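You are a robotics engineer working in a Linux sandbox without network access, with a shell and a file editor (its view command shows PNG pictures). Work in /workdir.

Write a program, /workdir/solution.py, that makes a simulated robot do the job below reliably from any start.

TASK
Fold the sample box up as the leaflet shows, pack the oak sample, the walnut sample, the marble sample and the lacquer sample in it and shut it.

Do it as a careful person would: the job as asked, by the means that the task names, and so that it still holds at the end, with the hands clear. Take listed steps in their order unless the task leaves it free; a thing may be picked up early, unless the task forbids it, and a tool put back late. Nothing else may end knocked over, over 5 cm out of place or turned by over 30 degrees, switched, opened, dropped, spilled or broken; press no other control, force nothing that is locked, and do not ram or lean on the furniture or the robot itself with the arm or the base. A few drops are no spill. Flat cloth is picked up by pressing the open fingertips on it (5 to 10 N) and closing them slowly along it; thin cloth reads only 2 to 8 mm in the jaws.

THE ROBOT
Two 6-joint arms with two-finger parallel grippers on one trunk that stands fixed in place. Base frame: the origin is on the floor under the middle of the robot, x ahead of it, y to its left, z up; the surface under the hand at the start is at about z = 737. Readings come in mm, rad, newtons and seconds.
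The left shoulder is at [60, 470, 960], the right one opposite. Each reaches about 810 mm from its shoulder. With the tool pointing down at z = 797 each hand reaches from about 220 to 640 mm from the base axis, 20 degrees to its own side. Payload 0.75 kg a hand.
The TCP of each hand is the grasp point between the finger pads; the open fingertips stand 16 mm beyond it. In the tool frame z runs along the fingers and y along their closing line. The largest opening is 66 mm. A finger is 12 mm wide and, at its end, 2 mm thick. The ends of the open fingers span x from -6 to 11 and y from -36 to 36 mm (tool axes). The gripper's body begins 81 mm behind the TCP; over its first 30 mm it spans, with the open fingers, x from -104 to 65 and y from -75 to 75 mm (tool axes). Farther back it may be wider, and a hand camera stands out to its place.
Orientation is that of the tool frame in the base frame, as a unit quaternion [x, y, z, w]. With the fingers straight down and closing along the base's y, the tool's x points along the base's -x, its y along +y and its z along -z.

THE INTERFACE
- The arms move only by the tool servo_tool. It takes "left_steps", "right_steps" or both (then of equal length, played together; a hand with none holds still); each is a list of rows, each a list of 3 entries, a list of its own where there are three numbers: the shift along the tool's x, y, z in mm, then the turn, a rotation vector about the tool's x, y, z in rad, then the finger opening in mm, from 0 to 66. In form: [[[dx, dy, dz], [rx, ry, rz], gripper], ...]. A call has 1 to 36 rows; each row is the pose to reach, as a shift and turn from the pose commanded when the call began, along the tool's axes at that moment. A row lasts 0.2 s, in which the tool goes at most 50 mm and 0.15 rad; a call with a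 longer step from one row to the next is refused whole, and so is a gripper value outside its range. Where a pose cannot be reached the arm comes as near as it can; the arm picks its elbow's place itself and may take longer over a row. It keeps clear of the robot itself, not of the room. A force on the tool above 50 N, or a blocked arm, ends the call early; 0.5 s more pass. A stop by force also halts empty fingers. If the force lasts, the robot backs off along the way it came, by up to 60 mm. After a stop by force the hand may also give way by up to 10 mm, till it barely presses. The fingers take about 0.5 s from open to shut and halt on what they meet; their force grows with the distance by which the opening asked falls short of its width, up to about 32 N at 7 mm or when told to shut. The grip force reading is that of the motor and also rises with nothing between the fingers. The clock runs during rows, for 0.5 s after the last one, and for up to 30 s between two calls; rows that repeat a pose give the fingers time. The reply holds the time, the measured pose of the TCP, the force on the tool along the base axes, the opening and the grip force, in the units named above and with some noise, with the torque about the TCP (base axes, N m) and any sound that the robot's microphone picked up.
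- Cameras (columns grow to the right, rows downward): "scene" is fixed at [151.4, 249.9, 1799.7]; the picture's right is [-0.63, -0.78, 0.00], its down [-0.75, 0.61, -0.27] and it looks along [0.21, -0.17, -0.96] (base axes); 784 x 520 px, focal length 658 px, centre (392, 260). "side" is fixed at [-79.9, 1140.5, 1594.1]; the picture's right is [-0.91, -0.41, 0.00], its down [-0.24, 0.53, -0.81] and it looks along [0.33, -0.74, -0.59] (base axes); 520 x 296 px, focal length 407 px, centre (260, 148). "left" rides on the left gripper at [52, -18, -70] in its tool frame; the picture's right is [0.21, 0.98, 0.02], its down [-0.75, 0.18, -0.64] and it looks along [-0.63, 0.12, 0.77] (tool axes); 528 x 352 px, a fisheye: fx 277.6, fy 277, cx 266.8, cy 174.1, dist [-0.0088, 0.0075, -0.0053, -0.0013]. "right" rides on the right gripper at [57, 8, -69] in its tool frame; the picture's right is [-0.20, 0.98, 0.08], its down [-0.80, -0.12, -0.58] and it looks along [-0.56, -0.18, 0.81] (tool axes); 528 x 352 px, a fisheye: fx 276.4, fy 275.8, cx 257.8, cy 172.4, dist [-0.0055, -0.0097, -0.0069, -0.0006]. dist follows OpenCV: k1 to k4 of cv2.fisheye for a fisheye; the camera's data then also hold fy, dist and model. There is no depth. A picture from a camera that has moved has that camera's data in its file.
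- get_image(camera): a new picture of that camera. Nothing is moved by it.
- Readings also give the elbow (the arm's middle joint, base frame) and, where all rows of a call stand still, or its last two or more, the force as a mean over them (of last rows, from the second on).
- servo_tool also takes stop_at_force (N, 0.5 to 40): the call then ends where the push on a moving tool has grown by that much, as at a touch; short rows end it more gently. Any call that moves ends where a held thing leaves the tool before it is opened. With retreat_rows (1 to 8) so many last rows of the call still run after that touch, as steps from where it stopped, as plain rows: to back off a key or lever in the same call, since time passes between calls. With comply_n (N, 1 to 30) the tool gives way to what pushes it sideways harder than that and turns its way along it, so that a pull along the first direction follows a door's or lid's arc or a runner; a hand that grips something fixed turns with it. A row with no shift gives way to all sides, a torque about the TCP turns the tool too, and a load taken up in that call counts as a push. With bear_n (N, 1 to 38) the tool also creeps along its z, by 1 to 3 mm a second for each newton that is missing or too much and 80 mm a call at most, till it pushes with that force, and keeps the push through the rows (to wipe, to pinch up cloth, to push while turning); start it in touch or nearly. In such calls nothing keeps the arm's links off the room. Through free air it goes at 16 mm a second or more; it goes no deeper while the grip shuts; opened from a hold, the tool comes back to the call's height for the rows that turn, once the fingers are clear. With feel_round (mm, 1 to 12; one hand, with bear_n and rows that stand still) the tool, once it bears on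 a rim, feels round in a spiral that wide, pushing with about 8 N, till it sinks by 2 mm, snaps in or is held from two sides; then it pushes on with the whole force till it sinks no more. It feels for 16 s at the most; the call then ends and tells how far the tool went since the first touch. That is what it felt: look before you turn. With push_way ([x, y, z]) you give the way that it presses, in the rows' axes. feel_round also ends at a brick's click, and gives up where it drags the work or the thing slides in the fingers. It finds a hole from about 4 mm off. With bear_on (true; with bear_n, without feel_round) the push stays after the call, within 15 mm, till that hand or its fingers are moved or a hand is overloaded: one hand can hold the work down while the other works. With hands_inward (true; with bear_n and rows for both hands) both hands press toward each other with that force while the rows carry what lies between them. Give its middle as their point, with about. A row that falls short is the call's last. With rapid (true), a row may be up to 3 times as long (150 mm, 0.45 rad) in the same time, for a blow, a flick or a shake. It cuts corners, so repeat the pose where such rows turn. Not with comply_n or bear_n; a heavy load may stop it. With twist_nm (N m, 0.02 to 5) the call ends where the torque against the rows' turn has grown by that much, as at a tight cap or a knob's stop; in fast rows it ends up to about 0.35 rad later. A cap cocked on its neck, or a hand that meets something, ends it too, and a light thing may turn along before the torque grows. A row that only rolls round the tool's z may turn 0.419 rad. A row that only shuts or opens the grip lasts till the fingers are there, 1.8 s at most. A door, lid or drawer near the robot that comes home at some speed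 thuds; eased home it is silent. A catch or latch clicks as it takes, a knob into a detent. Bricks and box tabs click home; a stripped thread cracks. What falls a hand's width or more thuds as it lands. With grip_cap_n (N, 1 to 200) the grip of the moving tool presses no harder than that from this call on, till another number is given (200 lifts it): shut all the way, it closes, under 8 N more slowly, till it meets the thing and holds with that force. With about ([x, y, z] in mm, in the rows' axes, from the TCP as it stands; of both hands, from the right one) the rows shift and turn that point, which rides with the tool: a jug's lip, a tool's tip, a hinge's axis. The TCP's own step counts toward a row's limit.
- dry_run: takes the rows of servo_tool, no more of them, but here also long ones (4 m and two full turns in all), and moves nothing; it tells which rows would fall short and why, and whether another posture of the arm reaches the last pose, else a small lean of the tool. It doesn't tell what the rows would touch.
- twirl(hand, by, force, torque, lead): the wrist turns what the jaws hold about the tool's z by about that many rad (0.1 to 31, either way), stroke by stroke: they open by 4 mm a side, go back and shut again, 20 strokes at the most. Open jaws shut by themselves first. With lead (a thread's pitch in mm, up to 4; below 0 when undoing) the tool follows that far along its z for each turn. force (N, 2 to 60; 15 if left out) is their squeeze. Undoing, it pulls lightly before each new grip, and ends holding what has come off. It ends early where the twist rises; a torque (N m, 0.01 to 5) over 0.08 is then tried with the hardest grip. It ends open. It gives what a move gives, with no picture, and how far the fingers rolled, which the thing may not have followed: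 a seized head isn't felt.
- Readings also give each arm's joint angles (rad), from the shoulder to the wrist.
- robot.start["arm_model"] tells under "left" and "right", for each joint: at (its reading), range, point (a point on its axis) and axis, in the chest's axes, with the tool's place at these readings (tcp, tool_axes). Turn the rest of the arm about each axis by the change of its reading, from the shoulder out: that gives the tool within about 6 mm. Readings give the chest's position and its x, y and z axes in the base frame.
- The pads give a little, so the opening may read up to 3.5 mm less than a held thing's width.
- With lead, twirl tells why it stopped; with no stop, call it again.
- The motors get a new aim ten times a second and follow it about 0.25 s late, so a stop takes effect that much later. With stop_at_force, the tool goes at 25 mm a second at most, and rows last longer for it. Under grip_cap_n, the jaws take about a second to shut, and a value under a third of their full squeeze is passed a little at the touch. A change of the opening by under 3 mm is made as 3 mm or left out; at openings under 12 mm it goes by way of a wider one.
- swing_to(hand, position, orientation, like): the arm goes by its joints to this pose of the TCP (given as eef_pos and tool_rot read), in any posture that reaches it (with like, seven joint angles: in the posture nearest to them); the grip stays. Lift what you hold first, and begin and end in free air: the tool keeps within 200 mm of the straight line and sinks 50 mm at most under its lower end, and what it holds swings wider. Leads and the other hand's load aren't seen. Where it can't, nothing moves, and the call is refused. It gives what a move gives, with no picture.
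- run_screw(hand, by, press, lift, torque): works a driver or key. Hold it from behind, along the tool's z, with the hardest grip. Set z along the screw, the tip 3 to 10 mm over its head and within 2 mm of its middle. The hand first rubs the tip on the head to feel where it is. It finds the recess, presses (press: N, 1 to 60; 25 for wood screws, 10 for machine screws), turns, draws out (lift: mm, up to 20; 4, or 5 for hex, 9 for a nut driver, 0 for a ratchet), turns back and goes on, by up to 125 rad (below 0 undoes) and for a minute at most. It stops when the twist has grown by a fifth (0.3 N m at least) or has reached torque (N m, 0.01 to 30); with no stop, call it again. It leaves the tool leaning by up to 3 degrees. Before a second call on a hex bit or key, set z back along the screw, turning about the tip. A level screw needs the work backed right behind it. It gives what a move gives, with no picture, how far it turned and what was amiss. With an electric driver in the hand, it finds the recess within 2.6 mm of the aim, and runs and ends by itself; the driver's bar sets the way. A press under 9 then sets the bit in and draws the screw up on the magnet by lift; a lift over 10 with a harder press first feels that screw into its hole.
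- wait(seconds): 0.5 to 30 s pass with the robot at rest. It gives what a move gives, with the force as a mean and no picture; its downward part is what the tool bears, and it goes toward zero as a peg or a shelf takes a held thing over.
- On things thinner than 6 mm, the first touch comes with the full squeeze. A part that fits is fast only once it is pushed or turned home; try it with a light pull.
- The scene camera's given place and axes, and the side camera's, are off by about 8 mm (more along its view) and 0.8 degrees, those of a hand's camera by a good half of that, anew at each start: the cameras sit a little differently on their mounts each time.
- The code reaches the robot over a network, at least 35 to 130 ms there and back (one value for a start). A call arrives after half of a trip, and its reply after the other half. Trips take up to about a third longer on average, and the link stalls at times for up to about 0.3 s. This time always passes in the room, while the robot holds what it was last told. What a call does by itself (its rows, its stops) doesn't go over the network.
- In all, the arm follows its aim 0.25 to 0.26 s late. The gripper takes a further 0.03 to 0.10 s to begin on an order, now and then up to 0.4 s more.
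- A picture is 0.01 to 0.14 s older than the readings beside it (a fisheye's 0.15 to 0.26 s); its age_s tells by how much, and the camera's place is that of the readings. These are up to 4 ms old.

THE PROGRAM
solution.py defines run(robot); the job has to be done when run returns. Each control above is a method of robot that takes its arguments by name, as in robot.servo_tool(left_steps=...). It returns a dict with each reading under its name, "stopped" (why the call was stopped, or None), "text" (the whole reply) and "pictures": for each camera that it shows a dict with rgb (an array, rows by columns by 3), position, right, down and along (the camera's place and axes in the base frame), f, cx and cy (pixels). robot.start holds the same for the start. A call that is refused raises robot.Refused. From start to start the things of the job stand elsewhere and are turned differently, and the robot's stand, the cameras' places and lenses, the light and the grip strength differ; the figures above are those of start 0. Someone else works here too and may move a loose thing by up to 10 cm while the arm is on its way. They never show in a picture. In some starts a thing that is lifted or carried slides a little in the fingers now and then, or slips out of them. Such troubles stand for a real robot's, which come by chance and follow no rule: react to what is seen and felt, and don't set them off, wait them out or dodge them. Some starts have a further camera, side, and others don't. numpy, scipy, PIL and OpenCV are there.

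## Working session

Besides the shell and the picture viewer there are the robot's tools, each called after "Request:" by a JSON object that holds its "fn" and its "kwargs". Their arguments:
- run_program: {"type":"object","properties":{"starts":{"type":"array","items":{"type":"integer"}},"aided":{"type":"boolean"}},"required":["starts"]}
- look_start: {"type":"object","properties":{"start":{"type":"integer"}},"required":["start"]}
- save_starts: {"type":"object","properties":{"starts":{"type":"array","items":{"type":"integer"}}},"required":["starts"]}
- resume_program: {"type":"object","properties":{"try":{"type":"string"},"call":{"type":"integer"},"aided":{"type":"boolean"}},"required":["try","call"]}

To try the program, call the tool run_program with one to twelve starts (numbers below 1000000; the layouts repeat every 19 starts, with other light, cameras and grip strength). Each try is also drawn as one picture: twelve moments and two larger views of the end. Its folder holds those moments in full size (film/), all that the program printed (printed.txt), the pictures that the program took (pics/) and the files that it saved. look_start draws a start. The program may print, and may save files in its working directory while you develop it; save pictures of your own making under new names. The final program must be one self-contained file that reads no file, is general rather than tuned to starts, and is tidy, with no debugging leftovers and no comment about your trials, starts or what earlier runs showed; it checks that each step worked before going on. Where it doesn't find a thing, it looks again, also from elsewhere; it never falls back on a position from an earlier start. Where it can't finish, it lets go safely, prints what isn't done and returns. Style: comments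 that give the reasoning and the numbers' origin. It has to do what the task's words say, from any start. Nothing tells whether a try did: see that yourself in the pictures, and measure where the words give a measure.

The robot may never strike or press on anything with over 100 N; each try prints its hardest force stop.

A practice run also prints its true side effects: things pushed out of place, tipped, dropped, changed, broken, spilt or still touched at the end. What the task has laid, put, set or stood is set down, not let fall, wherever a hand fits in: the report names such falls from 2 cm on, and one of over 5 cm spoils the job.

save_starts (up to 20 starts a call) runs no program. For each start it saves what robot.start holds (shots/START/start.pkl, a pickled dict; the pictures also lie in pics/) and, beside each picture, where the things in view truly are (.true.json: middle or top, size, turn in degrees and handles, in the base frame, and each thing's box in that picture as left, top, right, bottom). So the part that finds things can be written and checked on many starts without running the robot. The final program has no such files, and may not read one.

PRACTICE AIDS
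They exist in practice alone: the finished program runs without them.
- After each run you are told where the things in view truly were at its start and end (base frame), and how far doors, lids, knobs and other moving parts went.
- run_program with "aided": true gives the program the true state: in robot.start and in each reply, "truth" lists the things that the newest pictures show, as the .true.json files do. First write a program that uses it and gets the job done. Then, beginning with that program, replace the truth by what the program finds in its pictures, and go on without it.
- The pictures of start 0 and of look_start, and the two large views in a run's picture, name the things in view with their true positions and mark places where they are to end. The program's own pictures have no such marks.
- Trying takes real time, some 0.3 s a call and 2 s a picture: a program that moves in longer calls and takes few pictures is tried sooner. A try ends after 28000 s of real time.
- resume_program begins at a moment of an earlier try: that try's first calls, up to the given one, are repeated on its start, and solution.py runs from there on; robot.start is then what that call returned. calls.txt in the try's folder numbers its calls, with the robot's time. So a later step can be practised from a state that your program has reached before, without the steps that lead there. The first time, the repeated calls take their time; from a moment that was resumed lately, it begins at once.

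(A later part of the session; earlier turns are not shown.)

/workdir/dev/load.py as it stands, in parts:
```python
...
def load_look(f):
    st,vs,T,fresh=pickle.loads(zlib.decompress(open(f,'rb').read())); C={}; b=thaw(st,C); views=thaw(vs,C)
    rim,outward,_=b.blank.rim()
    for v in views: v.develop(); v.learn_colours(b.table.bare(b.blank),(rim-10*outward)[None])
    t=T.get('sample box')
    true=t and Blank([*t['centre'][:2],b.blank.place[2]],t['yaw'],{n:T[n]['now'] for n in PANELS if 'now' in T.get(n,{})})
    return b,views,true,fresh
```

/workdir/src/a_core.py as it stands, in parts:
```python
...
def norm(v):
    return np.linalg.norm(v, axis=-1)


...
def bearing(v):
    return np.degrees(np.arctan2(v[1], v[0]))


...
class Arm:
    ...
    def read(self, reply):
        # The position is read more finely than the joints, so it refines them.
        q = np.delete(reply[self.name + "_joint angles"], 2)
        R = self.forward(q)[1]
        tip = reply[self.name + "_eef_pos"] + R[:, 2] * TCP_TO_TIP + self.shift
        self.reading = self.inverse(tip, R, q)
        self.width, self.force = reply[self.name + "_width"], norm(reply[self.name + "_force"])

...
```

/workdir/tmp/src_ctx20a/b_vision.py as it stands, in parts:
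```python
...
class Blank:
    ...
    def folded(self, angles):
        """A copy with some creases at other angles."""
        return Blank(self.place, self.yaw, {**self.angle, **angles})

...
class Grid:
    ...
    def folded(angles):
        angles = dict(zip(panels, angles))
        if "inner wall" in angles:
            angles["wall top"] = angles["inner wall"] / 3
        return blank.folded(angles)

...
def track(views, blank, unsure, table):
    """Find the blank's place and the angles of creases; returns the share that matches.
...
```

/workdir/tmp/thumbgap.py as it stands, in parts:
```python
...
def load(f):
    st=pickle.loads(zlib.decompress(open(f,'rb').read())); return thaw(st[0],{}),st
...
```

```bash
cd /workdir && cat dev/load.py && ls runs/159_start5016 | tail -30 && ls runs/159_start5026 | head -30 && tail -20 runs/159_start5016/printed.txt
```

```text
import glob,json,pickle,sys,time
for _f in sorted(glob.glob('/workdir/src/*.py')): exec(compile(open(_f).read(),_f,'exec'))
from PIL import Image
np.set_printoptions(precision=2,suppress=True,linewidth=220)
DEV.f=sys.stdout
class Fake:
    Refused=KeyError
    def __init__(s,n):
        s.start=pickle.load(open(f'/workdir/shots/{n}/start.pkl','rb')); s.T={}
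        for f in glob.glob(f'/workdir/shots/{n}/pics/*.true.json'):
            for t in json.load(open(f))['things']: s.T[t['name']]=t
def sheet(ims,cols,out='/workdir/tmp/s.png'):
    ims=list(ims); ims+=[ims[0]*0]*(-len(ims)%cols)
    Image.fromarray(np.vstack([np.hstack(ims[i:i+cols]) for i in range(0,len(ims),cols)])).save(out)
def replay(d):
    rec,T=pickle.load(open(d+'/rec.pkl','rb'))
    class R: start=rec[0]
    rig=Rig(R); V0=[View(p,rig,getattr(rig,k,None)) for k,p in rec[0]['pictures'].items()]; M={v.arm.name:v.on_tool for v in V0 if v.arm}; V=[]
    def home(a): a.reading=a.posture(Pose(vec(290,330*a.side,960),hand_axes(90),66))
    for r in rec[1:]:
        (k,p),=r['pictures'].items(); [home(a) for a in rig.arms]; a=getattr(rig,k,None)
        if a:
            Rt=from_rotvec(to_rotvec(vec(p['right'],p['down'],p['along']).T))@M[k][1].T; a.reading=a.posture(Pose(p['position']-Rt@M[k][0],Rt,66))
        V.append(View(p,rig,a))
    for v in V0: v.learn_colours(WORK_AREA.at_height(737))
    b=Blank([0,0,737],0); search_blank(V0,b)
    for v in V0+V: v.learn_colours(WORK_AREA.at_height(737),b.to_base(np.mgrid[-80:80:10,-170:300:10,3:4].T[0]))
    return rig,V0,V,T,b
def overlay(v,b,e=None):
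    im=v.rgb.copy(); im[v.hidden>0]=im[v.hidden>0]//2+[60,0,0]
    for u in v.project(b.rim()[0]): cv2.circle(im,tuple(np.round(np.clip(u,-999,999)).astype(int).tolist()),0,(255,0,255),-1)
    for u in (e or find_edges(v,b,4)).uv: cv2.circle(im,tuple(np.round(u).astype(int).tolist()),1,(0,255,0),-1)
    return im
def load_look(f):
    st,vs,T,fresh=pickle.loads(zlib.decompress(open(f,'rb').read())); C={}; b=thaw(st,C); views=thaw(vs,C)
    rim,outward,_=b.blank.rim()
    for v in views: v.develop(); v.learn_colours(b.table.bare(b.blank),(rim-10*outward)[None])
    t=T.get('sample box')
    true=t and Blank([*t['centre'][:2],b.blank.place[2]],t['yaw'],{n:T[n]['now'] for n in PANELS if 'now' in T.get(n,{})})
    return b,views,true,fresh
look_0313.pkz
look_0342.pkz
look_0351.pkz
look_0369.pkz
look_0383.pkz
look_0393.pkz
look_0407.pkz
look_0419.pkz
look_0433.pkz
look_0469.pkz
look_0484.pkz
look_0495.pkz
look_0507.pkz
look_0531.pkz
look_0543.pkz
look_0584.pkz
pics
printed.txt
sightings.pkz
solution.py
state_0.pkz
state_1.pkz
state_2.pkz
state_3.pkz
state_4.pkz
state_5.pkz
state_6.pkz
state_7.pkz
state_8.pkz
state_9.pkz
calls.txt
film
film.png
joints.txt
log.txt
look_0086.pkz
look_0116.pkz
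look_0136.pkz
look_0166.pkz
look_0186.pkz
look_0206.pkz
look_0226.pkz
look_0256.pkz
look_0276.pkz
look_0296.pkz
look_0316.pkz
look_0346.pkz
look_0366.pkz
look_0386.pkz
look_0406.pkz
look_0436.pkz
look_0456.pkz
look_0476.pkz
look_0496.pkz
pics
printed.txt
sightings.pkz
solution.py
state_0.pkz
state_1.pkz
```

```bash
cd /workdir && cat src/d_bench.py && tail -15 runs/159_start5016/log.txt | cut -c1-250; tail -5 runs/159_start5016/calls.txt | cut -c1-200
```

```text
# ---------------------------------------------------------------- looking and reaching

FLIPS = (1, -1)
CAMERA_ON_HAND = vec(52, 0, -84)  # from the fingertips, near enough for aiming it


def view_pose(arm, eye, target, roll):
    """Pose of a hand whose camera is at `eye` and sees `target` beyond the fingertips."""
    line = eye - target
    R = (tipped(bearing(line), np.degrees(np.arccos(line[2] / norm(line))))
         @ hand_axes(bearing(arm.shoulder - target) - 90 + roll) @ rot_y(20))
    return Pose(eye - R @ CAMERA_ON_HAND, R, OPEN)


class Bench:
    """What is known of the things on the table, and the moves that all steps share."""

    def __init__(self, robot):
        self.rig = Rig(robot)
        self.blank = Blank((0, 0, TABLE_Z), 0)
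        self.table = None
        self.samples, self.packed, self.put_aside = {}, {}, set()
        self.sightings, self.touches = [], []  # of the blank, for the calibration
        self.scene_camera = None  # its corrected place and axes
        self.unsure = {}  # creases worked on since the last look, with their largest angles
        self.last_unsure, self.last_look = {}, (self.rig.left, 0)
        self.holder = None  # the arm that holds the box down
        self.setbacks = 0  # in the present step

    def things(self):
        return np.vstack([self.blank.balls(), sample_balls(self.samples.values())])

    def picture(self, arm=None):
        camera = arm.name if arm else "scene"
        view = View(self.rig.call("get_image", camera=camera)["pictures"][camera], self.rig, arm)
        if not arm and self.scene_camera:
            view.p, view.R = self.scene_camera
            view.develop()
        rim, outward, _ = self.blank.rim()
        view.learn_colours(self.table.bare(self.blank) if self.table else WORK_AREA.at_height(TABLE_Z),
                           (rim - 10 * outward)[None])
        return view

    def view_from(self, arm, eye, target, roll=0):
        """A picture from as near to `eye` as the arm gets."""
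        def make(nearer, higher, turn):
            place = eye + level(bearing(arm.shoulder - eye)) * (too_far + nearer) + UP * higher
            return [view_pose(arm, place, target, roll + turn)]

        too_far = max(norm((eye - arm.shoulder)[:2]) - 620, 0)
        way = self.rig.best(self.rig.ways(
            arm, make, product((0, 30, 60, 100, 150, 210), (0, 60, 120), (0, 40, -40, 80, -80)),
            lambda nearer, higher, turn: 0.1 * (nearer + higher) + 0.05 * abs(turn), self.things()), "look")
        self.rig.travel(arm, way.poses[0], way.q, self.things())
        return self.picture(arm)

    def survey(self, stations):
        """Picture and touch the blank with both hands, and calibrate the arms on it."""
        rig, blank, views = self.rig, self.blank.folded({}), []
        for arm in rig.arms:
            self.rest(rig.other(arm))
            for y, height, roll in stations:
                views.append(self.view_from(arm, blank.to_base((0, y, height)), blank.to_base((0, y, 0)), roll))
        if not self.table:
            search_blank(views, blank, range(-180, 180, 4))
        sightings = self.sightings + [(view, blank) for view in views]
        matched, due = calibrate(rig, sightings, self.touches, (40, 30, 20, 10, 5, 3))
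        DEV.log("survey", matched, due, DEV.off(blank))  # DEV
        if matched < max(500, 0.7 * due):
            raise Setback("the blank was not recognised")
        self.sightings = sightings
        self.blank.place, self.blank.yaw, rig.table_z = blank.place.copy(), blank.yaw, blank.place[2]
        for arm in rig.arms[::-1]:
            self.touch_card(arm)
        self.rest(arm)
        calibrate(rig, sightings, self.touches, (5, 3, 3))
        DEV.log("survey", DEV.off(blank), [round(a.forward(r + a.offset)[0][2] - 6 * abs(a.forward(r + a.offset)[1][2, 0]) - blank.place[2] - CARD, 1) for a, r in self.touches])  # DEV
        DEV.save("sightings", (freeze(self), freeze([v for v, _ in self.sightings]), [(id(k), freeze(k)) for _, k in self.sightings], DEV.truth))  # DEV
        self.blank.place, self.blank.yaw, rig.table_z = blank.place.copy(), blank.yaw, blank.place[2]
        for arm in rig.arms:
            q = arm.posture(Pose(vec(400, 0, 780), hand_axes(0), OPEN))  # where the hands meet
            arm.drift = (arm.balls(q - arm.offset, OPEN) - arm.balls(q, OPEN))[:, :3].mean(axis=0) - arm.shift
        for view in views:
            view.develop()
        return views

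    def touch_card(self, arm):
        """Pictures leave the fingertips' height some 4 mm in doubt; a touch settles that."""
        def make(y, lean, flip):
            point = vec(0, y, CARD)
            closing = bearing(self.blank.to_box(arm.shoulder) - point) - 90
            return [self.blank.touch(point + UP * z, closing, lean, 0, flip, 0) for z in (15, -2)]

        ways = self.rig.ways(arm, make, product((-140, -110, -40, 40, 110, 200), (0, 15, 30), FLIPS),
                             lambda y, lean, flip: 0.5 * lean + 0.02 * abs(y), self.things())
        if ways:
            way = self.alone("touch the card", ways)
            self.reach(way, UP * 60)
            arm.push = -10 * UP
            self.rig.move(arm, way.poses[1:], step=4, dwell=1)
            self.touches.append((arm, arm.reading))
            DEV.state(self, "touch", arm)  # DEV
            self.leave(arm, UP * 80)

    def expect(self, angles):
        """Note where creases should come to rest; the next look measures them."""
        for panel, angle in angles.items():
            self.unsure[panel] = max(angle + 25, self.blank.angle[panel] + 10, self.unsure.get(panel, 0))
        self.blank.angle.update(angles)

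    def look(self, arm, y, z=20, spread=80, height=240, overview=False):
        """Measure the box from two places over a point on its middle line."""
        self.last_look = arm, y, z, spread, height
        eyes = [self.blank.to_base((x, y + aside * arm.side, z + height))
                for x, aside in ((-spread, -30), (spread, 70))]
        eyes.sort(key=lambda eye: norm(eye - arm.goal.p))
        views = [self.view_from(arm, eye, self.blank.to_base((0, y, z))) for eye in eyes]
        if overview:
            views += [self.view_from(arm, self.blank.to_base((x, 70, 300)), self.blank.to_base((0, 120, 0)))
                      for x in (70, -70)]
        DEV.before(self, views)  # DEV
        found = self.blank.folded({})
        share = track(views, found, self.unsure, self.table)
        guesses = []
        if share < 0.88:  # it may have been shifted
            guesses = [self.blank.slid(level(angle) * 28, 0, UP) for angle in range(0, 360, 60)]
        if share < 0.65:
            guesses.append(self.blank.folded({}))
            search_blank(views + [self.picture()], guesses[-1], self.blank.yaw + np.arange(-60, 61, 4))
        to_beat = max(share + 0.07, 0.68)
        for guess in guesses:
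            matched = track(views, guess, self.unsure, self.table)
            if matched > to_beat:
                found, share, to_beat = guess, matched, matched
        DEV.after(found, share)  # DEV
        if share < 0.5:
            raise Setback("the box was not recognised")
        self.blank.place, self.blank.yaw, self.blank.angle = found.place, found.yaw, found.angle
        self.last_unsure, self.unsure = self.unsure or self.last_unsure, {}

    def look_again(self):
        """Repeat the last look with more views, as it may have mistaken a fold for a shift."""
        self.unsure = self.unsure or self.last_unsure
        self.look(*self.last_look, overview=True)

    def rest(self, arm):
        """Take a hand out of the other's way and out of the scene camera's sight."""
        if arm is self.holder:
            self.release()

        def make(y, z):
            return [Pose(vec(290, y * arm.side, z), hand_axes(90), OPEN)]

        way = self.rig.best(self.rig.ways(arm, make, product((380, 480), (960, 1040)),
                                          lambda y, z: 0.02 * (y + z), self.things()), "rest")
        if norm(arm.goal.p - way.poses[0].p) > 20:
            self.rig.travel(arm, way.poses[0], way.q, self.things())

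    def reach(self, way, offset):
        """Travel to a place `offset` from a way's first pose, then go straight to that."""
        arm, first = way.arm, way.poses[0]
        self.rig.travel(arm, arm.drawn_in(shifted(first, offset)), way.q, self.things())
        self.rig.move(arm, [first], step=15)
        self.rig.settle(arm)

    def skim(self, arm, poses):
        """Feel for the table at the first pose, then go on just above it.

        The fingertips are grippy, so one that drags on the table jams and has to be raised.
        """
        arm.push = -12 * UP
        self.rig.move(arm, poses[:1], dwell=1)
        arm.push, height = np.zeros(3), arm.pose.p[2] - arm.goal.p[2] + 0.6
        trim, last = -0.6, poses[0]
        for pose in between(arm.goal, poses[1:], 12, 0.1):
            for _ in range(4):
                self.rig.move(arm, [shifted(pose, UP * (height + trim))], step=6, turn=0.04, touching=True)
                lag = arm.pose.p - pose.p
                trim = np.clip(trim - 0.6 * (lag[2] - height), -4, 4)
                if norm(lag[:2]) < 5.5:
                    break
                height += 0.3
                self.rig.move(arm, [shifted(last, UP * (height + trim + 3)), shifted(last, UP * (height + trim))],
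                              touching=True)
            else:
                return
            last = pose

    def drag(self, arm, poses):
        """Come down on card at the first pose, then go on with a light pressure on it.

        An arm that lags also presses harder, so the lag is turned into a push ahead.
        """
        self.rig.move(arm, poses[:1], step=5, touching=True)
        arm.push = -8 * UP
        self.rig.move(arm, poses[:1])
        height = arm.pose.p[2] - arm.goal.p[2]
        for pose in between(arm.goal, poses[1:], 15, 0.1):
            lag = np.inf
            while lag > 9:
                self.rig.move(arm, [shifted(pose, UP * height)], step=6)
                short = (pose.p - arm.pose.p) * [1, 1, 0]
                lag = norm(short)
                arm.push = arm.push + 0.25 * short * (lag > 4.5)
                if norm(arm.push[:2]) > 14:
                    arm.push = np.zeros(3)
                    self.rig.move(arm, [shifted(arm.goal, -short)], touching=True)
                    return

    def leave(self, arm, offset):
        arm.push = np.zeros(3)
        self.rig.move(arm, [arm.drawn_in(shifted(arm.goal, offset))], step=12, touching=True)

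    def release(self):
        if self.holder:
            arm, self.holder = self.holder, None
            self.leave(arm, UP * (self.blank.place[2] + 80 - arm.goal.p[2]))

    def alone(self, purpose, ways):
        """Choose among the ways of a one-handed step, with the other hand at rest."""
        if self.holder:
            self.let_go()
        if ways:
            arm = max(ways, key=lambda way: self.rig.merit(way, way.margin)).arm
            self.rest(self.rig.other(arm))
            ways = [way for way in ways if way.arm is arm]
        return self.rig.best(ways, purpose)

    def holds(self, arm, spots):
        """Ways to press both fingertips on one of some spots of the box frame, the first ones best."""
        def make(spot, closing, lean, flip, width):
            pose = self.blank.touch(vec(*spot), closing, lean * arm.side, 0, flip, width)
            return [shifted(pose, UP * 10), pose]

        return self.rig.ways(
            arm, make, product(spots, (0, 30 * arm.side), (0, 15, 28, 40, 50), FLIPS, (OPEN, 24)),
            lambda spot, closing, lean, flip, width: 3 * spots.index(spot) + 0.05 * lean - 0.1 * width,
            self.things()[norm(self.things()[:, :3] - self.blank.to_base(WALL_TOP)) > 60]
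            if WALL_TOP in spots else self.things())

    def held(self, purpose, ways, spots, look_at):
        """Choose a way and a hold that keep clear of each other, and hold the box down.

        Returns the way as it is after a look at the box in that hold.
        """
        rig = self.rig
        holder = rig.other(rig.best(ways, purpose).arm)
        holds = self.holds(holder, spots)
        if not holds:
            raise OutOfReach(f"no hand reaches to hold the box to {purpose}")

        def in_place(hold):
            return (self.holder is holder and norm(hold.poses[1].p - holder.goal.p) < 12
                    and abs(hold.q - holder.goal_q).max() < 0.12 and hold.poses[1].width == holder.goal.width)

        def room(way, hold):
            return min(way.margin, hold.margin + 10, rig.apart(way.arm, way.balls, hold.balls) + 10)

        way, hold = max(product(ways, holds), key=lambda pair: (
            rig.merit(pair[0], room(*pair)) - pair[1].cost + 10 * in_place(pair[1])))
        DEV.log("held", purpose, way.option, round(way.margin), hold.option, round(hold.margin), round(room(way, hold)), in_place(hold))  # DEV
        if room(way, hold) < -10:
            raise OutOfReach(f"the hands are in each other's way to {purpose}")
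        if not in_place(hold):
            self.rest(way.arm)
            self.release()
            self.reach(hold, UP * (70 - hold.option[0][2]))
            self.holder, holder.push = holder, -UP * HOLD_FORCE
            rig.move(holder, hold.poses[1:])
            self.look(way.arm, *look_at)
        return way._replace(poses=way.make(*way.option))

    def withdraw(self, arm):
        if arm is not self.holder and (arm.goal.p[2] < self.blank.place[2] + 60
                                       or gap(arm.balls(arm.q, arm.width), self.things()) < 15):
            arm.push = np.zeros(3)
            self.rig.move(arm, [opened(shifted(arm.pose, UP * 4), arm.goal.width)], touching=True)
            self.rig.move(arm, [opened(arm.goal, arm.width + 20)], dwell=2, touching=True, grip_cap_n=200)
            self.leave(arm, 20 * UP - 50 * arm.goal.R[:, 2])
        self.rest(arm)

    def let_go(self):
        """Free both hands from whatever they touch: the holding one last, unless it is in the way."""
        first, last = sorted(self.rig.arms, key=lambda arm: arm is self.holder)
        try:
            self.withdraw(first)
            self.withdraw(last)
        except Setback:
            self.withdraw(last)
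            self.withdraw(first)


HOLD_FORCE = 22  # the table's friction then takes some 10 N sideways
WALL_TOP = (0, -83, 51)  # the middle of the locked front wall's top


def on_card(*ys, x=0):
    return [(x, y, 2) for y in ys]
#532 held fold the front wall (35, 0, -1) 9 ((0, 40, 2), 0, 0, -1, 66.0) 21 9 False
#543   look 0.98 [402. -26.] 0 err 6,-1,1,0 
#550   up lag 0,-1,0 push 0,0,0 w61.7 F11 err 4,-4,1,-1 FW=85 WT=23 IW=21 LFE=88
#553   curl lag -1,-2,-2 push 0,0,-3 w61.7 F12 err 4,-4,1,-1 FW=93 WT=28 IW=24 RFE=107 LFE=108
#556   curl lag -1,1,2 push 0,0,-4 w62.2 F13 err 4,-4,1,-1 WT=46 IW=27
#557   curl lag -1,3,4 push 0,0,-5 w55.2 F11 err 4,-4,1,-1 WT=48
#559   curl lag -1,5,9 push 0,0,-12 w47.8 F7 err 4,-4,1,-1 WT=52 IW=33 RS=82 RFE=110
#563   curl lag 0,5,14 push 0,0,-22 w40.8 F32 err 3,-2,1,-1 WT=55 IW=39 RS=85 LS=85
#565   curl lag 0,8,19 push 0,0,-22 w32.4 F35 err 3,-1,1,-1 FW=91 WT=49 IW=55 RS=87 LS=86 RFE=108
#567   curl lag -6,-3,-9 push 0,0,-3 w19.2 F10 err 1,6,-1,0 tilt2 FW=89 WT=79 IW=88 LS=88 RFE=90 LFE=90
#569 !! servo_tool stopped in row 1 (right hand): the held thing left the tool; the commanded pose is now the measured one
#570   curl lag -2,-1,-5 push 0,0,-3 w10.1 F14 err -1,2,1,0 WT=70 IW=108
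#571   pinch lag -2,-1,-6 push 0,0,-3 w8.4 F11 err -1,2,1,0 
#571 HOOK mode 1
#571 SETBACK forced
580 1241.1 s get_image
581 1245.8 s servo_tool
582 1245.8 s get_image
583 1247.5 s servo_tool
584 1247.6 s get_image
```

```bash
cd /workdir && cat > tmp/t5016.py <<'E'
exec(open('/workdir/dev/load.py').read())
import resource
b,views,true,fresh=load_look('runs/159_start5016/look_0584.pkz')
print(len(views),fresh,b.unsure,b.blank.angle,true.angle)
t=time.time(); bl=b.blank.folded({}); r=track(views,bl,b.unsure,b.table); print(time.time()-t,resource.getrusage(0).ru_maxrss/1e3,bl.angle)
E
timeout 200 python3 tmp/t5016.py
```

```text
4 ['sample box', 'oak sample', 'inside', 'walnut sample', 'marble sample', 'lacquer sample', 'left side', 'left back ear', 'left front ear', 'back wall', 'front wall', 'wall top', 'inner wall', 'right side', 'lid', 'flap', 'right back ear', 'right front ear'] {'front wall': 90, 'wall top': 50, 'inner wall': 105} {'floor': 0.0, 'front wall': 65, 'wall top': 25, 'inner wall': 80, 'back wall': 0.0, 'lid': 0.0, 'flap': 0.0, 'right side': np.float64(79.92581399226958), 'left side': np.float64(81.52205651924587), 'right front ear': np.float64(84.77276975887871), 'left front ear': np.float64(82.8863852772938), 'right back ear': np.float64(95.02893976350984), 'left back ear': np.float64(91.04248861285265), 'right wing': 0.0, 'left wing': 0.0} {'floor': 0.0, 'front wall': 52.8, 'wall top': 41.3, 'inner wall': 61.8, 'back wall': -0.0, 'lid': 0.0, 'flap': 0.1, 'right side': 81.3, 'left side': 80.9, 'right front ear': 86.6, 'left front ear': 84.7, 'right back ear': 94.6, 'left back ear': 91.3, 'right wing': 0.0, 'left wing': 0.6}
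0.7772216796875 168.628 {'floor': 0.0, 'front wall': np.float64(51.09421338533525), 'wall top': np.float64(34.38741069335463), 'inner wall': np.float64(69.66093216674787), 'back wall': 0.0, 'lid': 0.0, 'flap': 0.0, 'right side': np.float64(81.67566515530656), 'left side': np.float64(82.50254738557175), 'right front ear': np.float64(84.77276975887871), 'left front ear': np.float64(82.87292953434932), 'right back ear': np.float64(95.21577880080658), 'left back ear': np.float64(91.00255215329214), 'right wing': 0.0, 'left wing': 0.0}
```

```bash
cd /workdir && cat src/z_dev.py | head -70 && cat src/g_run.py && cat > tmp/t5016.py <<'E'
exec(open('/workdir/dev/load.py').read())
import resource
b,views,true,fresh=load_look('runs/159_start5016/look_0584.pkz')
t=time.time(); bl=b.blank.folded({}); r=track(views,bl,b.unsure,b.table); print(r,time.time()-t,resource.getrusage(0).ru_maxrss/1e3)
E
timeout 200 python3 tmp/t5016.py; ls -la --time-style=full-iso runs/159_start5016/ | tail -32; cat runs/159_start5016/printed.txt | tail
```

```text
import pickle, time, zlib, base64, traceback
def freeze(o,top=False):
    if isinstance(o,Arm) and not top: return ('@arm',o.name)
    if isinstance(o,Rig): return ('@rig',[freeze(a.__dict__) for a in o.arms],{k:v for k,v in o.__dict__.items() if k not in('robot','arms','left','right')})
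    if isinstance(o,View): return ('@obj','View',freeze({k:v for k,v in o.__dict__.items() if k in 'arm rgb focal centre fisheye p R robot_balls reading width on_tool'.split()}))
    if isinstance(o,(Bench,Blank,Table)): return ('@obj',type(o).__name__,freeze({k:v for k,v in o.__dict__.items() if k!='sightings'}))
    if isinstance(o,Way): return None
    if hasattr(o,'_fields'): return ('@nt',type(o).__name__,[freeze(x) for x in o])
    if isinstance(o,dict): return {k:freeze(v) for k,v in o.items()}
    if isinstance(o,(list,tuple)): return type(o)(freeze(x) for x in o)
    if isinstance(o,np.ndarray): return o.astype(np.float16) if o.size>20000 and o.dtype==float else o.copy()
    return o
def thaw(o,C):
    if isinstance(o,tuple) and o and isinstance(o[0],str) and o[0][:1]=='@':
        if o[0]=='@arm': return getattr(C['rig'],o[1])
        if o[0]=='@nt': return globals()[o[1]](*thaw(o[2],C))
        if o[0]=='@rig':
            r=C['rig']=Rig.__new__(Rig); r.__dict__.update(o[2]); r.robot=C.get('robot'); r.arms=[Arm.__new__(Arm) for _ in o[1]]; r.left,r.right=r.arms
            for a,d in zip(r.arms,o[1]): a.__dict__.update(thaw(d,C))
            return r
        k=globals()[o[1]]; x=k.__new__(k); x.__dict__.update(thaw(o[2],C))
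        if k is Bench: [a.__dict__.setdefault('drift',np.zeros(3)) for a in x.rig.arms]
        if k is Bench: x.sightings=[]; x.__dict__.setdefault('touches',[]); x.setbacks=0; x.__dict__.setdefault('last_unsure',{}); x.__dict__.setdefault('put_aside',set()); x.unsure=x.unsure if isinstance(x.unsure,dict) else {n:x.blank.angle[n]+25 for n in x.unsure}
        return x
    if isinstance(o,dict): return {k:thaw(v,C) for k,v in o.items()}
    if isinstance(o,(list,tuple)): return type(o)(thaw(x,C) for x in o)
    if isinstance(o,np.ndarray) and o.dtype==np.float16: return o.astype(float)
    return o
def abbr(n): return dict(flap='FL',lid='L').get(n) or ''.join(w[0] for w in n.split()).upper()
class Dev:
    n=0; truth={}; f=None; t=0; STATE=None; first=0; last=99; cheat=False; k=0; match=None; quiet=('plan press','plan look','plan rest','plan take','plan fold','plan raise','plan swing')
    def log(s,*a):
        if ' '.join(map(str,a[:2])).startswith(s.quiet): return
        if s.f is None: s.f=open('log.txt','w')
        with np.printoptions(precision=1,suppress=True,linewidth=250): print(f'#{s.n}',*a,file=s.f,flush=True)
    def reply(s,control,r):
        s.n+=1; s.t=r.get('t',s.t); s.take(r); s.force={k:r.get(k+'_force',s.force.get(k)) for k in('left','right','left_grip','right_grip')}
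        for l in r['text'].split('\n'):
            if l and not l.startswith(('t:','left_','right_','chest','left joints','right joints','taken','stops so far','every row')): s.log('!!',control,l[:160])
    def take(s,r):
        s.fresh={t['name'].replace('sample box ','').replace('lid ',''):dict(t,n=s.n) for t in r.get('truth',[])}; s.truth=dict(s.truth,**s.fresh)
    def save(s,name,obj): open(name+'.pkz','wb').write(zlib.compress(pickle.dumps(obj),1))
    def slow(s,b,arm,poses,cams=(),**k):
        for i,p in enumerate(poses):
            b.rig.move(arm,[p],**k); s.state(b,f'{i} F{np.round(s.force[arm.name]).astype(int)}',arm)
            for c in cams: b.rig.call('get_image',camera=c)
    jf=None
    def moved(s,a,free):
        if s.jf is None: s.jf=open('joints.txt','w')
        print(s.n,a.side,int(free),int(a.command_known),*np.r_[a.goal_q,a.q,a.command+a.offset,a.heading,a.trim,a.push,a.lead(a.q,0)].round(5),file=s.jf,flush=True)
    def mark(s,b,i,name): s.save(name,(freeze(b),i,s.n,s.truth))
    force={}
    def begin(s,b):
        s.take(b.rig.robot.start)
        if s.STATE:
            st,s.first,s.n,s.truth=pickle.loads(zlib.decompress(base64.b64decode(s.STATE))); b=thaw(st,dict(robot=b.rig.robot))
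        return b
    def step(s,b,i,what):
        if not s.first<=i<=s.last+1: return True
        s.save(f'state_{i}',(freeze(b),i,s.n,s.truth)); s.log('=====',i,what,f't={s.t:.0f}'); return i>s.last
    setbacks=0; patience=4
    def give_up(s,e):
        s.setbacks+='sample' not in str(e); return s.setbacks>=s.patience
    def off(s,k):
        t=s.truth.get('sample box')
        if not t: return ''
        d=-k.to_box(vec(*t['centre'][:2],t['foot_top_z'][0]))
        return f"err {d[0]:.0f},{d[1]:.0f},{d[2]:.0f},{wrap(k.yaw-t['yaw']):.0f}".replace('-0','0')+(f" tilt{t['tilt']}" if t['tilt'] else '')
    said={}; pull=0; tips=False
    def angles(s,k=None):


# ---------------------------------------------------------------- the job

def refine_calibration(bench):
    """Add close views of the blank where the hands will work on it."""
    bench.survey([(-130, 220, 0), (0, 300, 70), (200, 230, -60)])


# What to do, where the box has to be for it, and how.
STEPS = [
    ("find the blank and the samples", None, take_stock),
    ("calibrate the hands", LEFT_PLACE, refine_calibration),
    *[(f"fold the {side}", LEFT_PLACE, fold_side, side) for side in SIDES],
    *[(f"fold the {ear}", LEFT_PLACE, fold_ear, ear) for ear in ("right back ear", "left back ear")],
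    ("calibrate the hands again", RIGHT_PLACE, refine_calibration),
    *[(f"fold the {ear}", RIGHT_PLACE, fold_ear, ear) for ear in ("right front ear", "left front ear")],
    ("fold and lock the front wall", RIGHT_PLACE, fold_front),
    ("raise the back wall", RIGHT_PLACE, raise_back_wall),
    ("fold the right wing", RIGHT_PLACE, fold_in_jaws, "right wing", (120, 266), 96, 86),
    ("fold the left wing", RIGHT_PLACE, fold_in_jaws, "left wing", (-120, 266), 96, 86),
    ("fold the flap", RIGHT_PLACE, fold_in_jaws, "flap", (0, 318), 68, 55, 25),
    *[(f"pack the {name} sample", None, pack, name) for name in SAMPLE_COLOURS],
    ("shut the box", None, shut_lid),
]
TRIES = 20


def attempt(bench, place, step, *arguments):
    """Do a step; after a setback let go, see how the box stands and try again."""
    leeway = 25
    for count in range(TRIES):
        bench.setbacks = count
        try:
            if count:
                bench.let_go()
                if bench.table:
                    bench.look_again()
            if count % 4 == 3:  # someone may have moved a sample into the way
                for name in list(bench.samples):
                    sight_sample(bench, name)
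            if place:
                slide_box(bench, place, leeway)
            return step(bench, *arguments)
        except Setback as setback:
            DEV.log("SETBACK", setback)  # DEV
            if DEV.give_up(setback): raise GiveUp(setback)  # DEV
            if count == TRIES - 1:
                raise GiveUp(setback) from None
            leeway = 10 if count % 3 == 2 else 25
            if place and isinstance(setback, OutOfReach):  # the box has to come closer, even if it juts out more
                leeway, place = 0, place._replace(inset=max(place.inset - 3, -10))


def run(robot):
    bench = Bench(robot)
    bench = DEV.begin(bench)  # DEV
    for index, (what, *how) in enumerate(STEPS):
        if DEV.step(bench, index, what): continue  # DEV
        try:
            attempt(bench, *how)
        except GiveUp as reason:
            print(f"Could not {what}: {reason}.")
            break  # DEV
            print("Not done:", "; ".join(entry[0] for entry in STEPS[index:]))
            break
    try:
        bench.let_go()
    except Setback as setback:
        print(f"The hands could not be drawn back: {setback}.")
0.9216524216524217 0.8308231830596924 168.732
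-rw-r--r--   1 agent agent  693165 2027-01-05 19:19:24.360628847 +0000 look_0283.pkz
-rw-r--r--   1 agent agent  688577 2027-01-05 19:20:12.448630605 +0000 look_0299.pkz
-rw-r--r--   1 agent agent  678580 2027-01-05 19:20:39.308631586 +0000 look_0313.pkz
-rw-r--r--   1 agent agent  668268 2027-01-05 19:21:33.292633559 +0000 look_0342.pkz
-rw-r--r--   1 agent agent  660079 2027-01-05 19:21:53.828634310 +0000 look_0351.pkz
-rw-r--r--   1 agent agent  666146 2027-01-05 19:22:44.912636177 +0000 look_0369.pkz
-rw-r--r--   1 agent agent  683694 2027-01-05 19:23:09.228637066 +0000 look_0383.pkz
-rw-r--r--   1 agent agent  678734 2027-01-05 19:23:26.264637688 +0000 look_0393.pkz
-rw-r--r--   1 agent agent  680266 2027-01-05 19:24:24.716639825 +0000 look_0407.pkz
-rw-r--r--   1 agent agent  676522 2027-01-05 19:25:19.360641822 +0000 look_0419.pkz
-rw-r--r--   1 agent agent  709715 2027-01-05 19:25:47.780642861 +0000 look_0433.pkz
-rw-r--r--   1 agent agent  727072 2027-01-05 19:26:46.724645015 +0000 look_0469.pkz
-rw-r--r--   1 agent agent  736538 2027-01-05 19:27:36.272646826 +0000 look_0484.pkz
-rw-r--r--   1 agent agent  750613 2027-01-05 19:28:01.848647761 +0000 look_0495.pkz
-rw-r--r--   1 agent agent  750003 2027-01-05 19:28:55.504649722 +0000 look_0507.pkz
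-rw-r--r--   1 agent agent  719473 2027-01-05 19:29:44.320651506 +0000 look_0531.pkz
-rw-r--r--   1 agent agent  724518 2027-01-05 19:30:07.304652346 +0000 look_0543.pkz
-rw-r--r--   1 agent agent 1379377 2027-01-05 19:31:22.556655097 +0000 look_0584.pkz
drwxr-xr-x   2 agent agent   12288 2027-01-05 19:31:22.485750167 +0000 pics
-rw-r--r--   1 agent agent       0 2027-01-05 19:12:03.488612734 +0000 printed.txt
-rw-r--r--   1 agent agent 7469702 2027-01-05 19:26:33.192644521 +0000 sightings.pkz
-rw-r--r--   1 agent agent  137376 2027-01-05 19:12:03.201385146 +0000 solution.py
-rw-r--r--   1 agent agent    2177 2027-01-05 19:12:03.948461791 +0000 state_0.pkz
-rw-r--r--   1 agent agent   61247 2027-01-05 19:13:08.412615106 +0000 state_1.pkz
-rw-r--r--   1 agent agent   61444 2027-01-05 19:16:56.324623436 +0000 state_2.pkz
-rw-r--r--   1 agent agent   61554 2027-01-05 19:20:12.672630613 +0000 state_3.pkz
-rw-r--r--   1 agent agent   61551 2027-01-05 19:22:45.119138914 +0000 state_4.pkz
-rw-r--r--   1 agent agent   61577 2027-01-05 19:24:24.990161642 +0000 state_5.pkz
-rw-r--r--   1 agent agent   61603 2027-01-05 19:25:19.588641830 +0000 state_6.pkz
-rw-r--r--   1 agent agent   61686 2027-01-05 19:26:33.282261545 +0000 state_7.pkz
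-rw-r--r--   1 agent agent   61723 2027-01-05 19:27:36.545998724 +0000 state_8.pkz
-rw-r--r--   1 agent agent   61695 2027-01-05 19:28:55.764649731 +0000 state_9.pkz
```

```bash
cat /sys/fs/cgroup/memory.events 2>/dev/null; cat /sys/fs/cgroup/memory.peak /sys/fs/cgroup/memory.max 2>/dev/null; cat /sys/fs/cgroup/memory/memory.oom_control 2>/dev/null; dmesg 2>/dev/null | tail -5; free -m
```

```text
oom_kill_disable 0
under_oom 0
oom_kill 0
               total        used        free      shared  buff/cache   available
Mem:            3984         422        3407          13         420        3562
Swap:              0           0           0
```

```bash
cd /workdir && grep -v "head pan" runs/159_start5026/log.txt | head -40 | cut -c1-220; sed -n 1,538p src/a_core.py | grep -n "def \|^class "
```

```text
#0 ===== 0 find the blank and the samples t=0
#36 survey 963 1045 err -3,2,1,0
#36 plan touch the card right (-140, 0, 1) 33 33
#40   touch lag -4,-4,-1 push 0,0,-10 w0.0 F20 err -4,2,1,0 
#42 plan touch the card left (-40, 0, 1) 48 48
#46   touch lag -1,6,1 push 0,0,-10 w0.0 F26 err -4,2,1,0 
#48 survey err -5,1,-1,0 [np.float64(-0.1), np.float64(0.0)]
#49 ===== 1 calibrate the hands t=98
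#49 goal [404.   60.  736.2] 12
#51   sample marble [ 450. -102.] moved 3 0.96 err [-3.  2.] 0
#51 plan carry the marble sample right (0, 0, 1, 0) 43 43
#55   sample marble [ 451.5 -103.5] moved 2 0.97 err [-1.5  0.5] 0
#59   down lag -1,0,1 push 0,0,-7 w64.8 F16 err -5,1,-1,0 
#61   gripped lag -2,0,-2 push 0,0,0 w46.8 F8 err -5,1,-1,0 
#65   put lag -1,-1,-2 push 0,0,0 w46.8 F3 err -5,1,-1,0 
#67   sample marble [ 550. -220.] moved 0 0.96 err [-1.  3.] 0
#69   sample lacquer [532.5  -7.5] moved 2 0.96 err [-3.5  0.5] 1
#69 plan carry the lacquer sample right (24, 0, 1, 0) 8 8
#74 respot failed lacquer [532.5  -7.5 736.2]
#74 SETBACK the lacquer sample has moved
#86   look 0.92 [319. 124.] 24 err -3,1,-1,0 
#86 goal [404.   60.  736.4] 12
#89 respot failed lacquer [532.5  -7.5 736.2]
#92 respot failed lacquer [532.5  -7.5 736.2]
#95 respot failed lacquer [532.5  -7.5 736.2]
#99   sample lacquer [574.5  22.5] moved 2 0.96 err [-3.5  1.5] -1
#101   sample lacquer [574.5  22.5] moved 0 0.96 err [-3.5  1.5] -1
#103   sample lacquer [574.5  22.5] moved 0 0.96 err [-3.5  1.5] -1
#105   sample lacquer [574.5  22.5] moved 0 0.97 err [-3.5  1.5] -1
#107   sample lacquer [574.5  22.5] moved 0 0.97 err [-3.5  1.5] -1
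#107 SETBACK no hand can carry the lacquer sample
#116   look 0.89 [318. 124.] 24 err -3,2,0,0 
#116 goal [404.   60.  736.7] 12
#119   sample lacquer [574.5  22.5] moved 0 0.96 err [-3.5  1.5] -1
#121   sample lacquer [574.5  22.5] moved 0 0.96 err [-3.5  1.5] -1
#123   sample lacquer [574.5  22.5] moved 0 0.96 err [-3.5  1.5] -1
#125   sample lacquer [574.5  22.5] moved 0 0.97 err [-3.5  1.5] -1
#127   sample lacquer [574.5  22.5] moved 0 0.96 err [-3.5  1.5] -1
#127 SETBACK no hand can carry the lacquer sample
#136   look 0.96 [319. 124.] 25 err -3,1,0,1 
25:class Setback(Exception):
29:class OutOfReach(Setback):
33:class GiveUp(Exception):
45:def vec(*values):
49:def norm(v):
53:def cos_sin(angle):
57:def level(angle):
62:def bearing(v):
66:def wrap(angle):
70:def about(axis, radians):
80:def rot_x(angle):
84:def rot_y(angle):
88:def rot_z(angle):
92:def from_rotvec(v):
96:def to_rotvec(R):
100:def tipped(toward, angle):
105:def hand_axes(closing, lean=0, tilt=0, flip=1):
115:def shifted(pose, shift):
119:def swung(pose, pivot, R):
123:def opened(pose, width):
127:def between(start, poses, step, turn):
161:class Arm:
167:    def __init__(self, name, reply):
179:    def read(self, reply):
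188:    def q(self):
192:    def pose(self):
195:    def stopped(self):
200:    def start_over(self, width):
206:    def chain(self, q):
218:    def forward(self, q):
222:    def inverse(self, p, R, near):
242:    def posture(self, pose):
248:    def lead(self, q, heading):
261:    def jacobian(self, q):
267:    def command_for(self, q):
272:    def digs_in(self, q, motion):
278:    def tcp(self, command):
283:    def steps(self, rows):
290:    def balls(self, q, width):
301:    def drawn_in(self, pose):
308:def gap(balls, others):
326:class Rig:
329:    def __init__(self, robot):
336:    def other(self, arm):
339:    def call(self, control, **arguments):
351:    def wait(self, seconds):
354:    def move(self, arm, poses, step=25, turn=0.1, dwell=0, touching=False, **options):
380:    def send(self, arm, rows, longest, options):
407:    def settle(self, arm):
416:    def insist(self, arm, along=None):
429:    def bear_down(self, arm, force):
435:    def pin_command(self, arm):
449:    def room(self, balls):
459:    def ways(self, arm, make, options, cost=lambda *option: 0, avoid=NO_BALLS):
483:    def apart(self, arm, balls, others):
487:    def clearance(self, way):
493:    def merit(way, margin):
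497:    def best(self, ways, purpose):
504:    def travel(self, arm, pose, near, avoid):
511:        def raised(pose, q, rise, aside):
```

```bash
cd /workdir && sed -n 440,538p src/a_core.py && cat > tmp/t5026.py <<'E'
exec(open('/workdir/dev/load.py').read())
b,views,true,fresh=load_look('runs/159_start5026/look_0116.pkz')
print({k:(s.p,s.yaw,s.size) for k,s in b.samples.items()}, b.blank.place,b.blank.yaw)
for a in b.rig.arms: print(a.name,a.shoulder,norm((a.shoulder-b.samples['lacquer'].p)[:2]),bearing(a.shoulder-b.samples['lacquer'].p))
E
python3 tmp/t5026.py
```

```text
            p, R = arm.tcp(command)
            try:
                self.call("swing_to", hand=arm.name, position=p.tolist(),
                          orientation=Rotation.from_matrix(R).as_quat().tolist(),
                          like=np.insert(command, 2, 0).tolist())
            except Setback:
                return  # refused this near the other arm, so the estimate has to do for one more move
            arm.command, arm.command_known = command, True

    def room(self, balls):
        """Distance of balls from the platform, the obstacles and, fingers excepted, the table.

        The large balls keep farther from the table: the gripper's motor has corners.
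        """
        x, _, z, radius = balls.T
        beyond = np.maximum([x - PLATFORM_X, np.maximum(z - PLATFORM_HIGH, PLATFORM_LOW - z)], 0)
        return min((np.hypot(*beyond) - radius).min(), gap(balls, self.obstacles),
                   (z - radius - 14 * (radius > 30))[radius > 20].min() - self.table_z)

    def ways(self, arm, make, options, cost=lambda *option: 0, avoid=NO_BALLS):
        """The options for which the arm can go through the poses `make(*option)`."""
        found = []
        for option in options:
            poses = make(*option)
            q = first = arm.posture(poses[0])
            margin, balls = np.inf, []
            for pose in poses:
                last, q = q, arm.inverse(pose.p, pose.R, q)
                # Keep off the joints' ends, the stretched elbow and the straight wrist.
                margin = min(margin, 200 * (min(*(q - JOINT_LOW), *(JOINT_HIGH - q)) - 0.05),
                             200 * (q[2] - 0.4), 200 * (q[4] * np.sign(first[4]) - 0.15),
                             40 * (1.2 - abs(q[3] - last[3])))
                if margin < 0:
                    break
                balls.append(arm.balls(q, pose.width))
            else:
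                balls = np.vstack(balls)
                # The balls are up to 10 mm larger than what they cover.
                margin = min(margin, self.room(balls) + 10, gap(balls, avoid) + 3)
                if margin > 0:
                    found.append(Way(arm, make, option, poses, first, balls, margin, cost(*option)))
        return found

    def apart(self, arm, balls, others):
        """The gap between an arm and the other: the true one, or that which the robot reckons."""
        return min(gap(balls, others), gap(balls, others + np.r_[self.other(arm).drift - arm.drift, -4]))

    def clearance(self, way):
        """The way's margin, with the other arm where it now is."""
        other = self.other(way.arm)
        return min(way.margin, self.apart(way.arm, way.balls, other.balls(other.q, other.width)) + 10)

    @staticmethod
    def merit(way, margin):
        """Room counts up to 25 mm; beyond, what is cheap and needs little turning wins."""
        return min(margin, 25) - way.cost - 0.5 * abs(way.q - way.arm.goal_q)[3:].sum()

    def best(self, ways, purpose):
        if not ways:
            raise OutOfReach(f"no hand reaches to {purpose}")
        way = max(ways, key=lambda way: self.merit(way, self.clearance(way)))
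        DEV.log("plan", purpose, way.arm.name, way.option, round(way.margin), round(self.clearance(way)))  # DEV
        return way

    def travel(self, arm, pose, near, avoid):
        """Go to a pose by the joints, as directly as the things to `avoid` allow."""
        self.pin_command(arm)
        other = self.other(arm)
        end = arm.inverse(pose.p, pose.R, near)
        lowest = min(arm.goal.p[2], pose.p[2])

        def raised(pose, q, rise, aside):
            pose = arm.drawn_in(shifted(pose, vec(0, aside * arm.side, rise)))
            return np.clip(arm.inverse(pose.p, pose.R, q), JOINT_LOW + 0.1, JOINT_HIGH - 0.1)

        routes = []
        for rise, aside in ((0, 0), (50, 0), (120, 0), (0, 120), (50, 100), (150, 150)):
            knots = [arm.goal_q, end]
            if rise or aside:
                knots[1:1] = [raised(arm.goal, arm.goal_q, rise, aside), raised(pose, end, rise, aside)]
            route = np.vstack([np.linspace(a, b, int(abs(b - a).max() / 0.09) + 2)[1:]
                               for a, b in zip(knots, knots[1:])])
            poses = [Pose(*arm.forward(q), pose.width) for q in route]
            # The fingers take up to five rows to shut.
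            balls = np.vstack([arm.balls(q, max(pose.width, arm.width * (row < 5))) for row, q in enumerate(route)])
            dip = lowest - min(step.p[2] for step in poses)
            apart = self.apart(arm, balls, other.balls(other.q, other.width))
            rooms = np.minimum([apart, self.room(balls), gap(balls, avoid), 25 - dip], 15)
            if apart < 35:  # the robot has its own idea of the arms' shape
                rows = [(arm.command_for(q), pose.width) for q in route[::len(route) // 36 + 1]]
                rooms[0] -= 100 * ("short" in self.call("dry_run", **arm.steps(rows))["text"])
            routes.append((rooms.sum() - 0.02 * rise, rooms.min(), poses))
            if rooms.min() > 11:
                break
        _, room, poses = max(routes, key=lambda route: route[0])
        if room < 5: DEV.log("tight travel", arm.name, [round(r[0]) - 45 for r in routes])  # DEV
        if room < -15:
            raise Setback(f"the {arm.name} arm finds no free way")
        self.move(arm, poses, step=40, turn=0.13, dwell=1)
{'oak': (array([ 627.  , -153.  ,  736.23]), 68, array([49.82, 63.6 , 19.08])), 'walnut': (array([510.  , 144.  , 736.23]), 124, array([47., 60., 18.])), 'marble': (array([ 550.  , -220.  ,  736.23]), np.float64(-62.969139740157004), array([49.82, 63.6 , 19.08])), 'lacquer': (array([574.5 ,  22.5 , 736.23]), 120, array([49.82, 63.6 , 19.08]))} [319.09 124.2  736.44] 24.29458124464675
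left [ 60.  470.  959.9] 681.8845210151056 138.98402111930733
right [  60.  -470.   959.9] 712.2264387117344 -136.2515458414372
```

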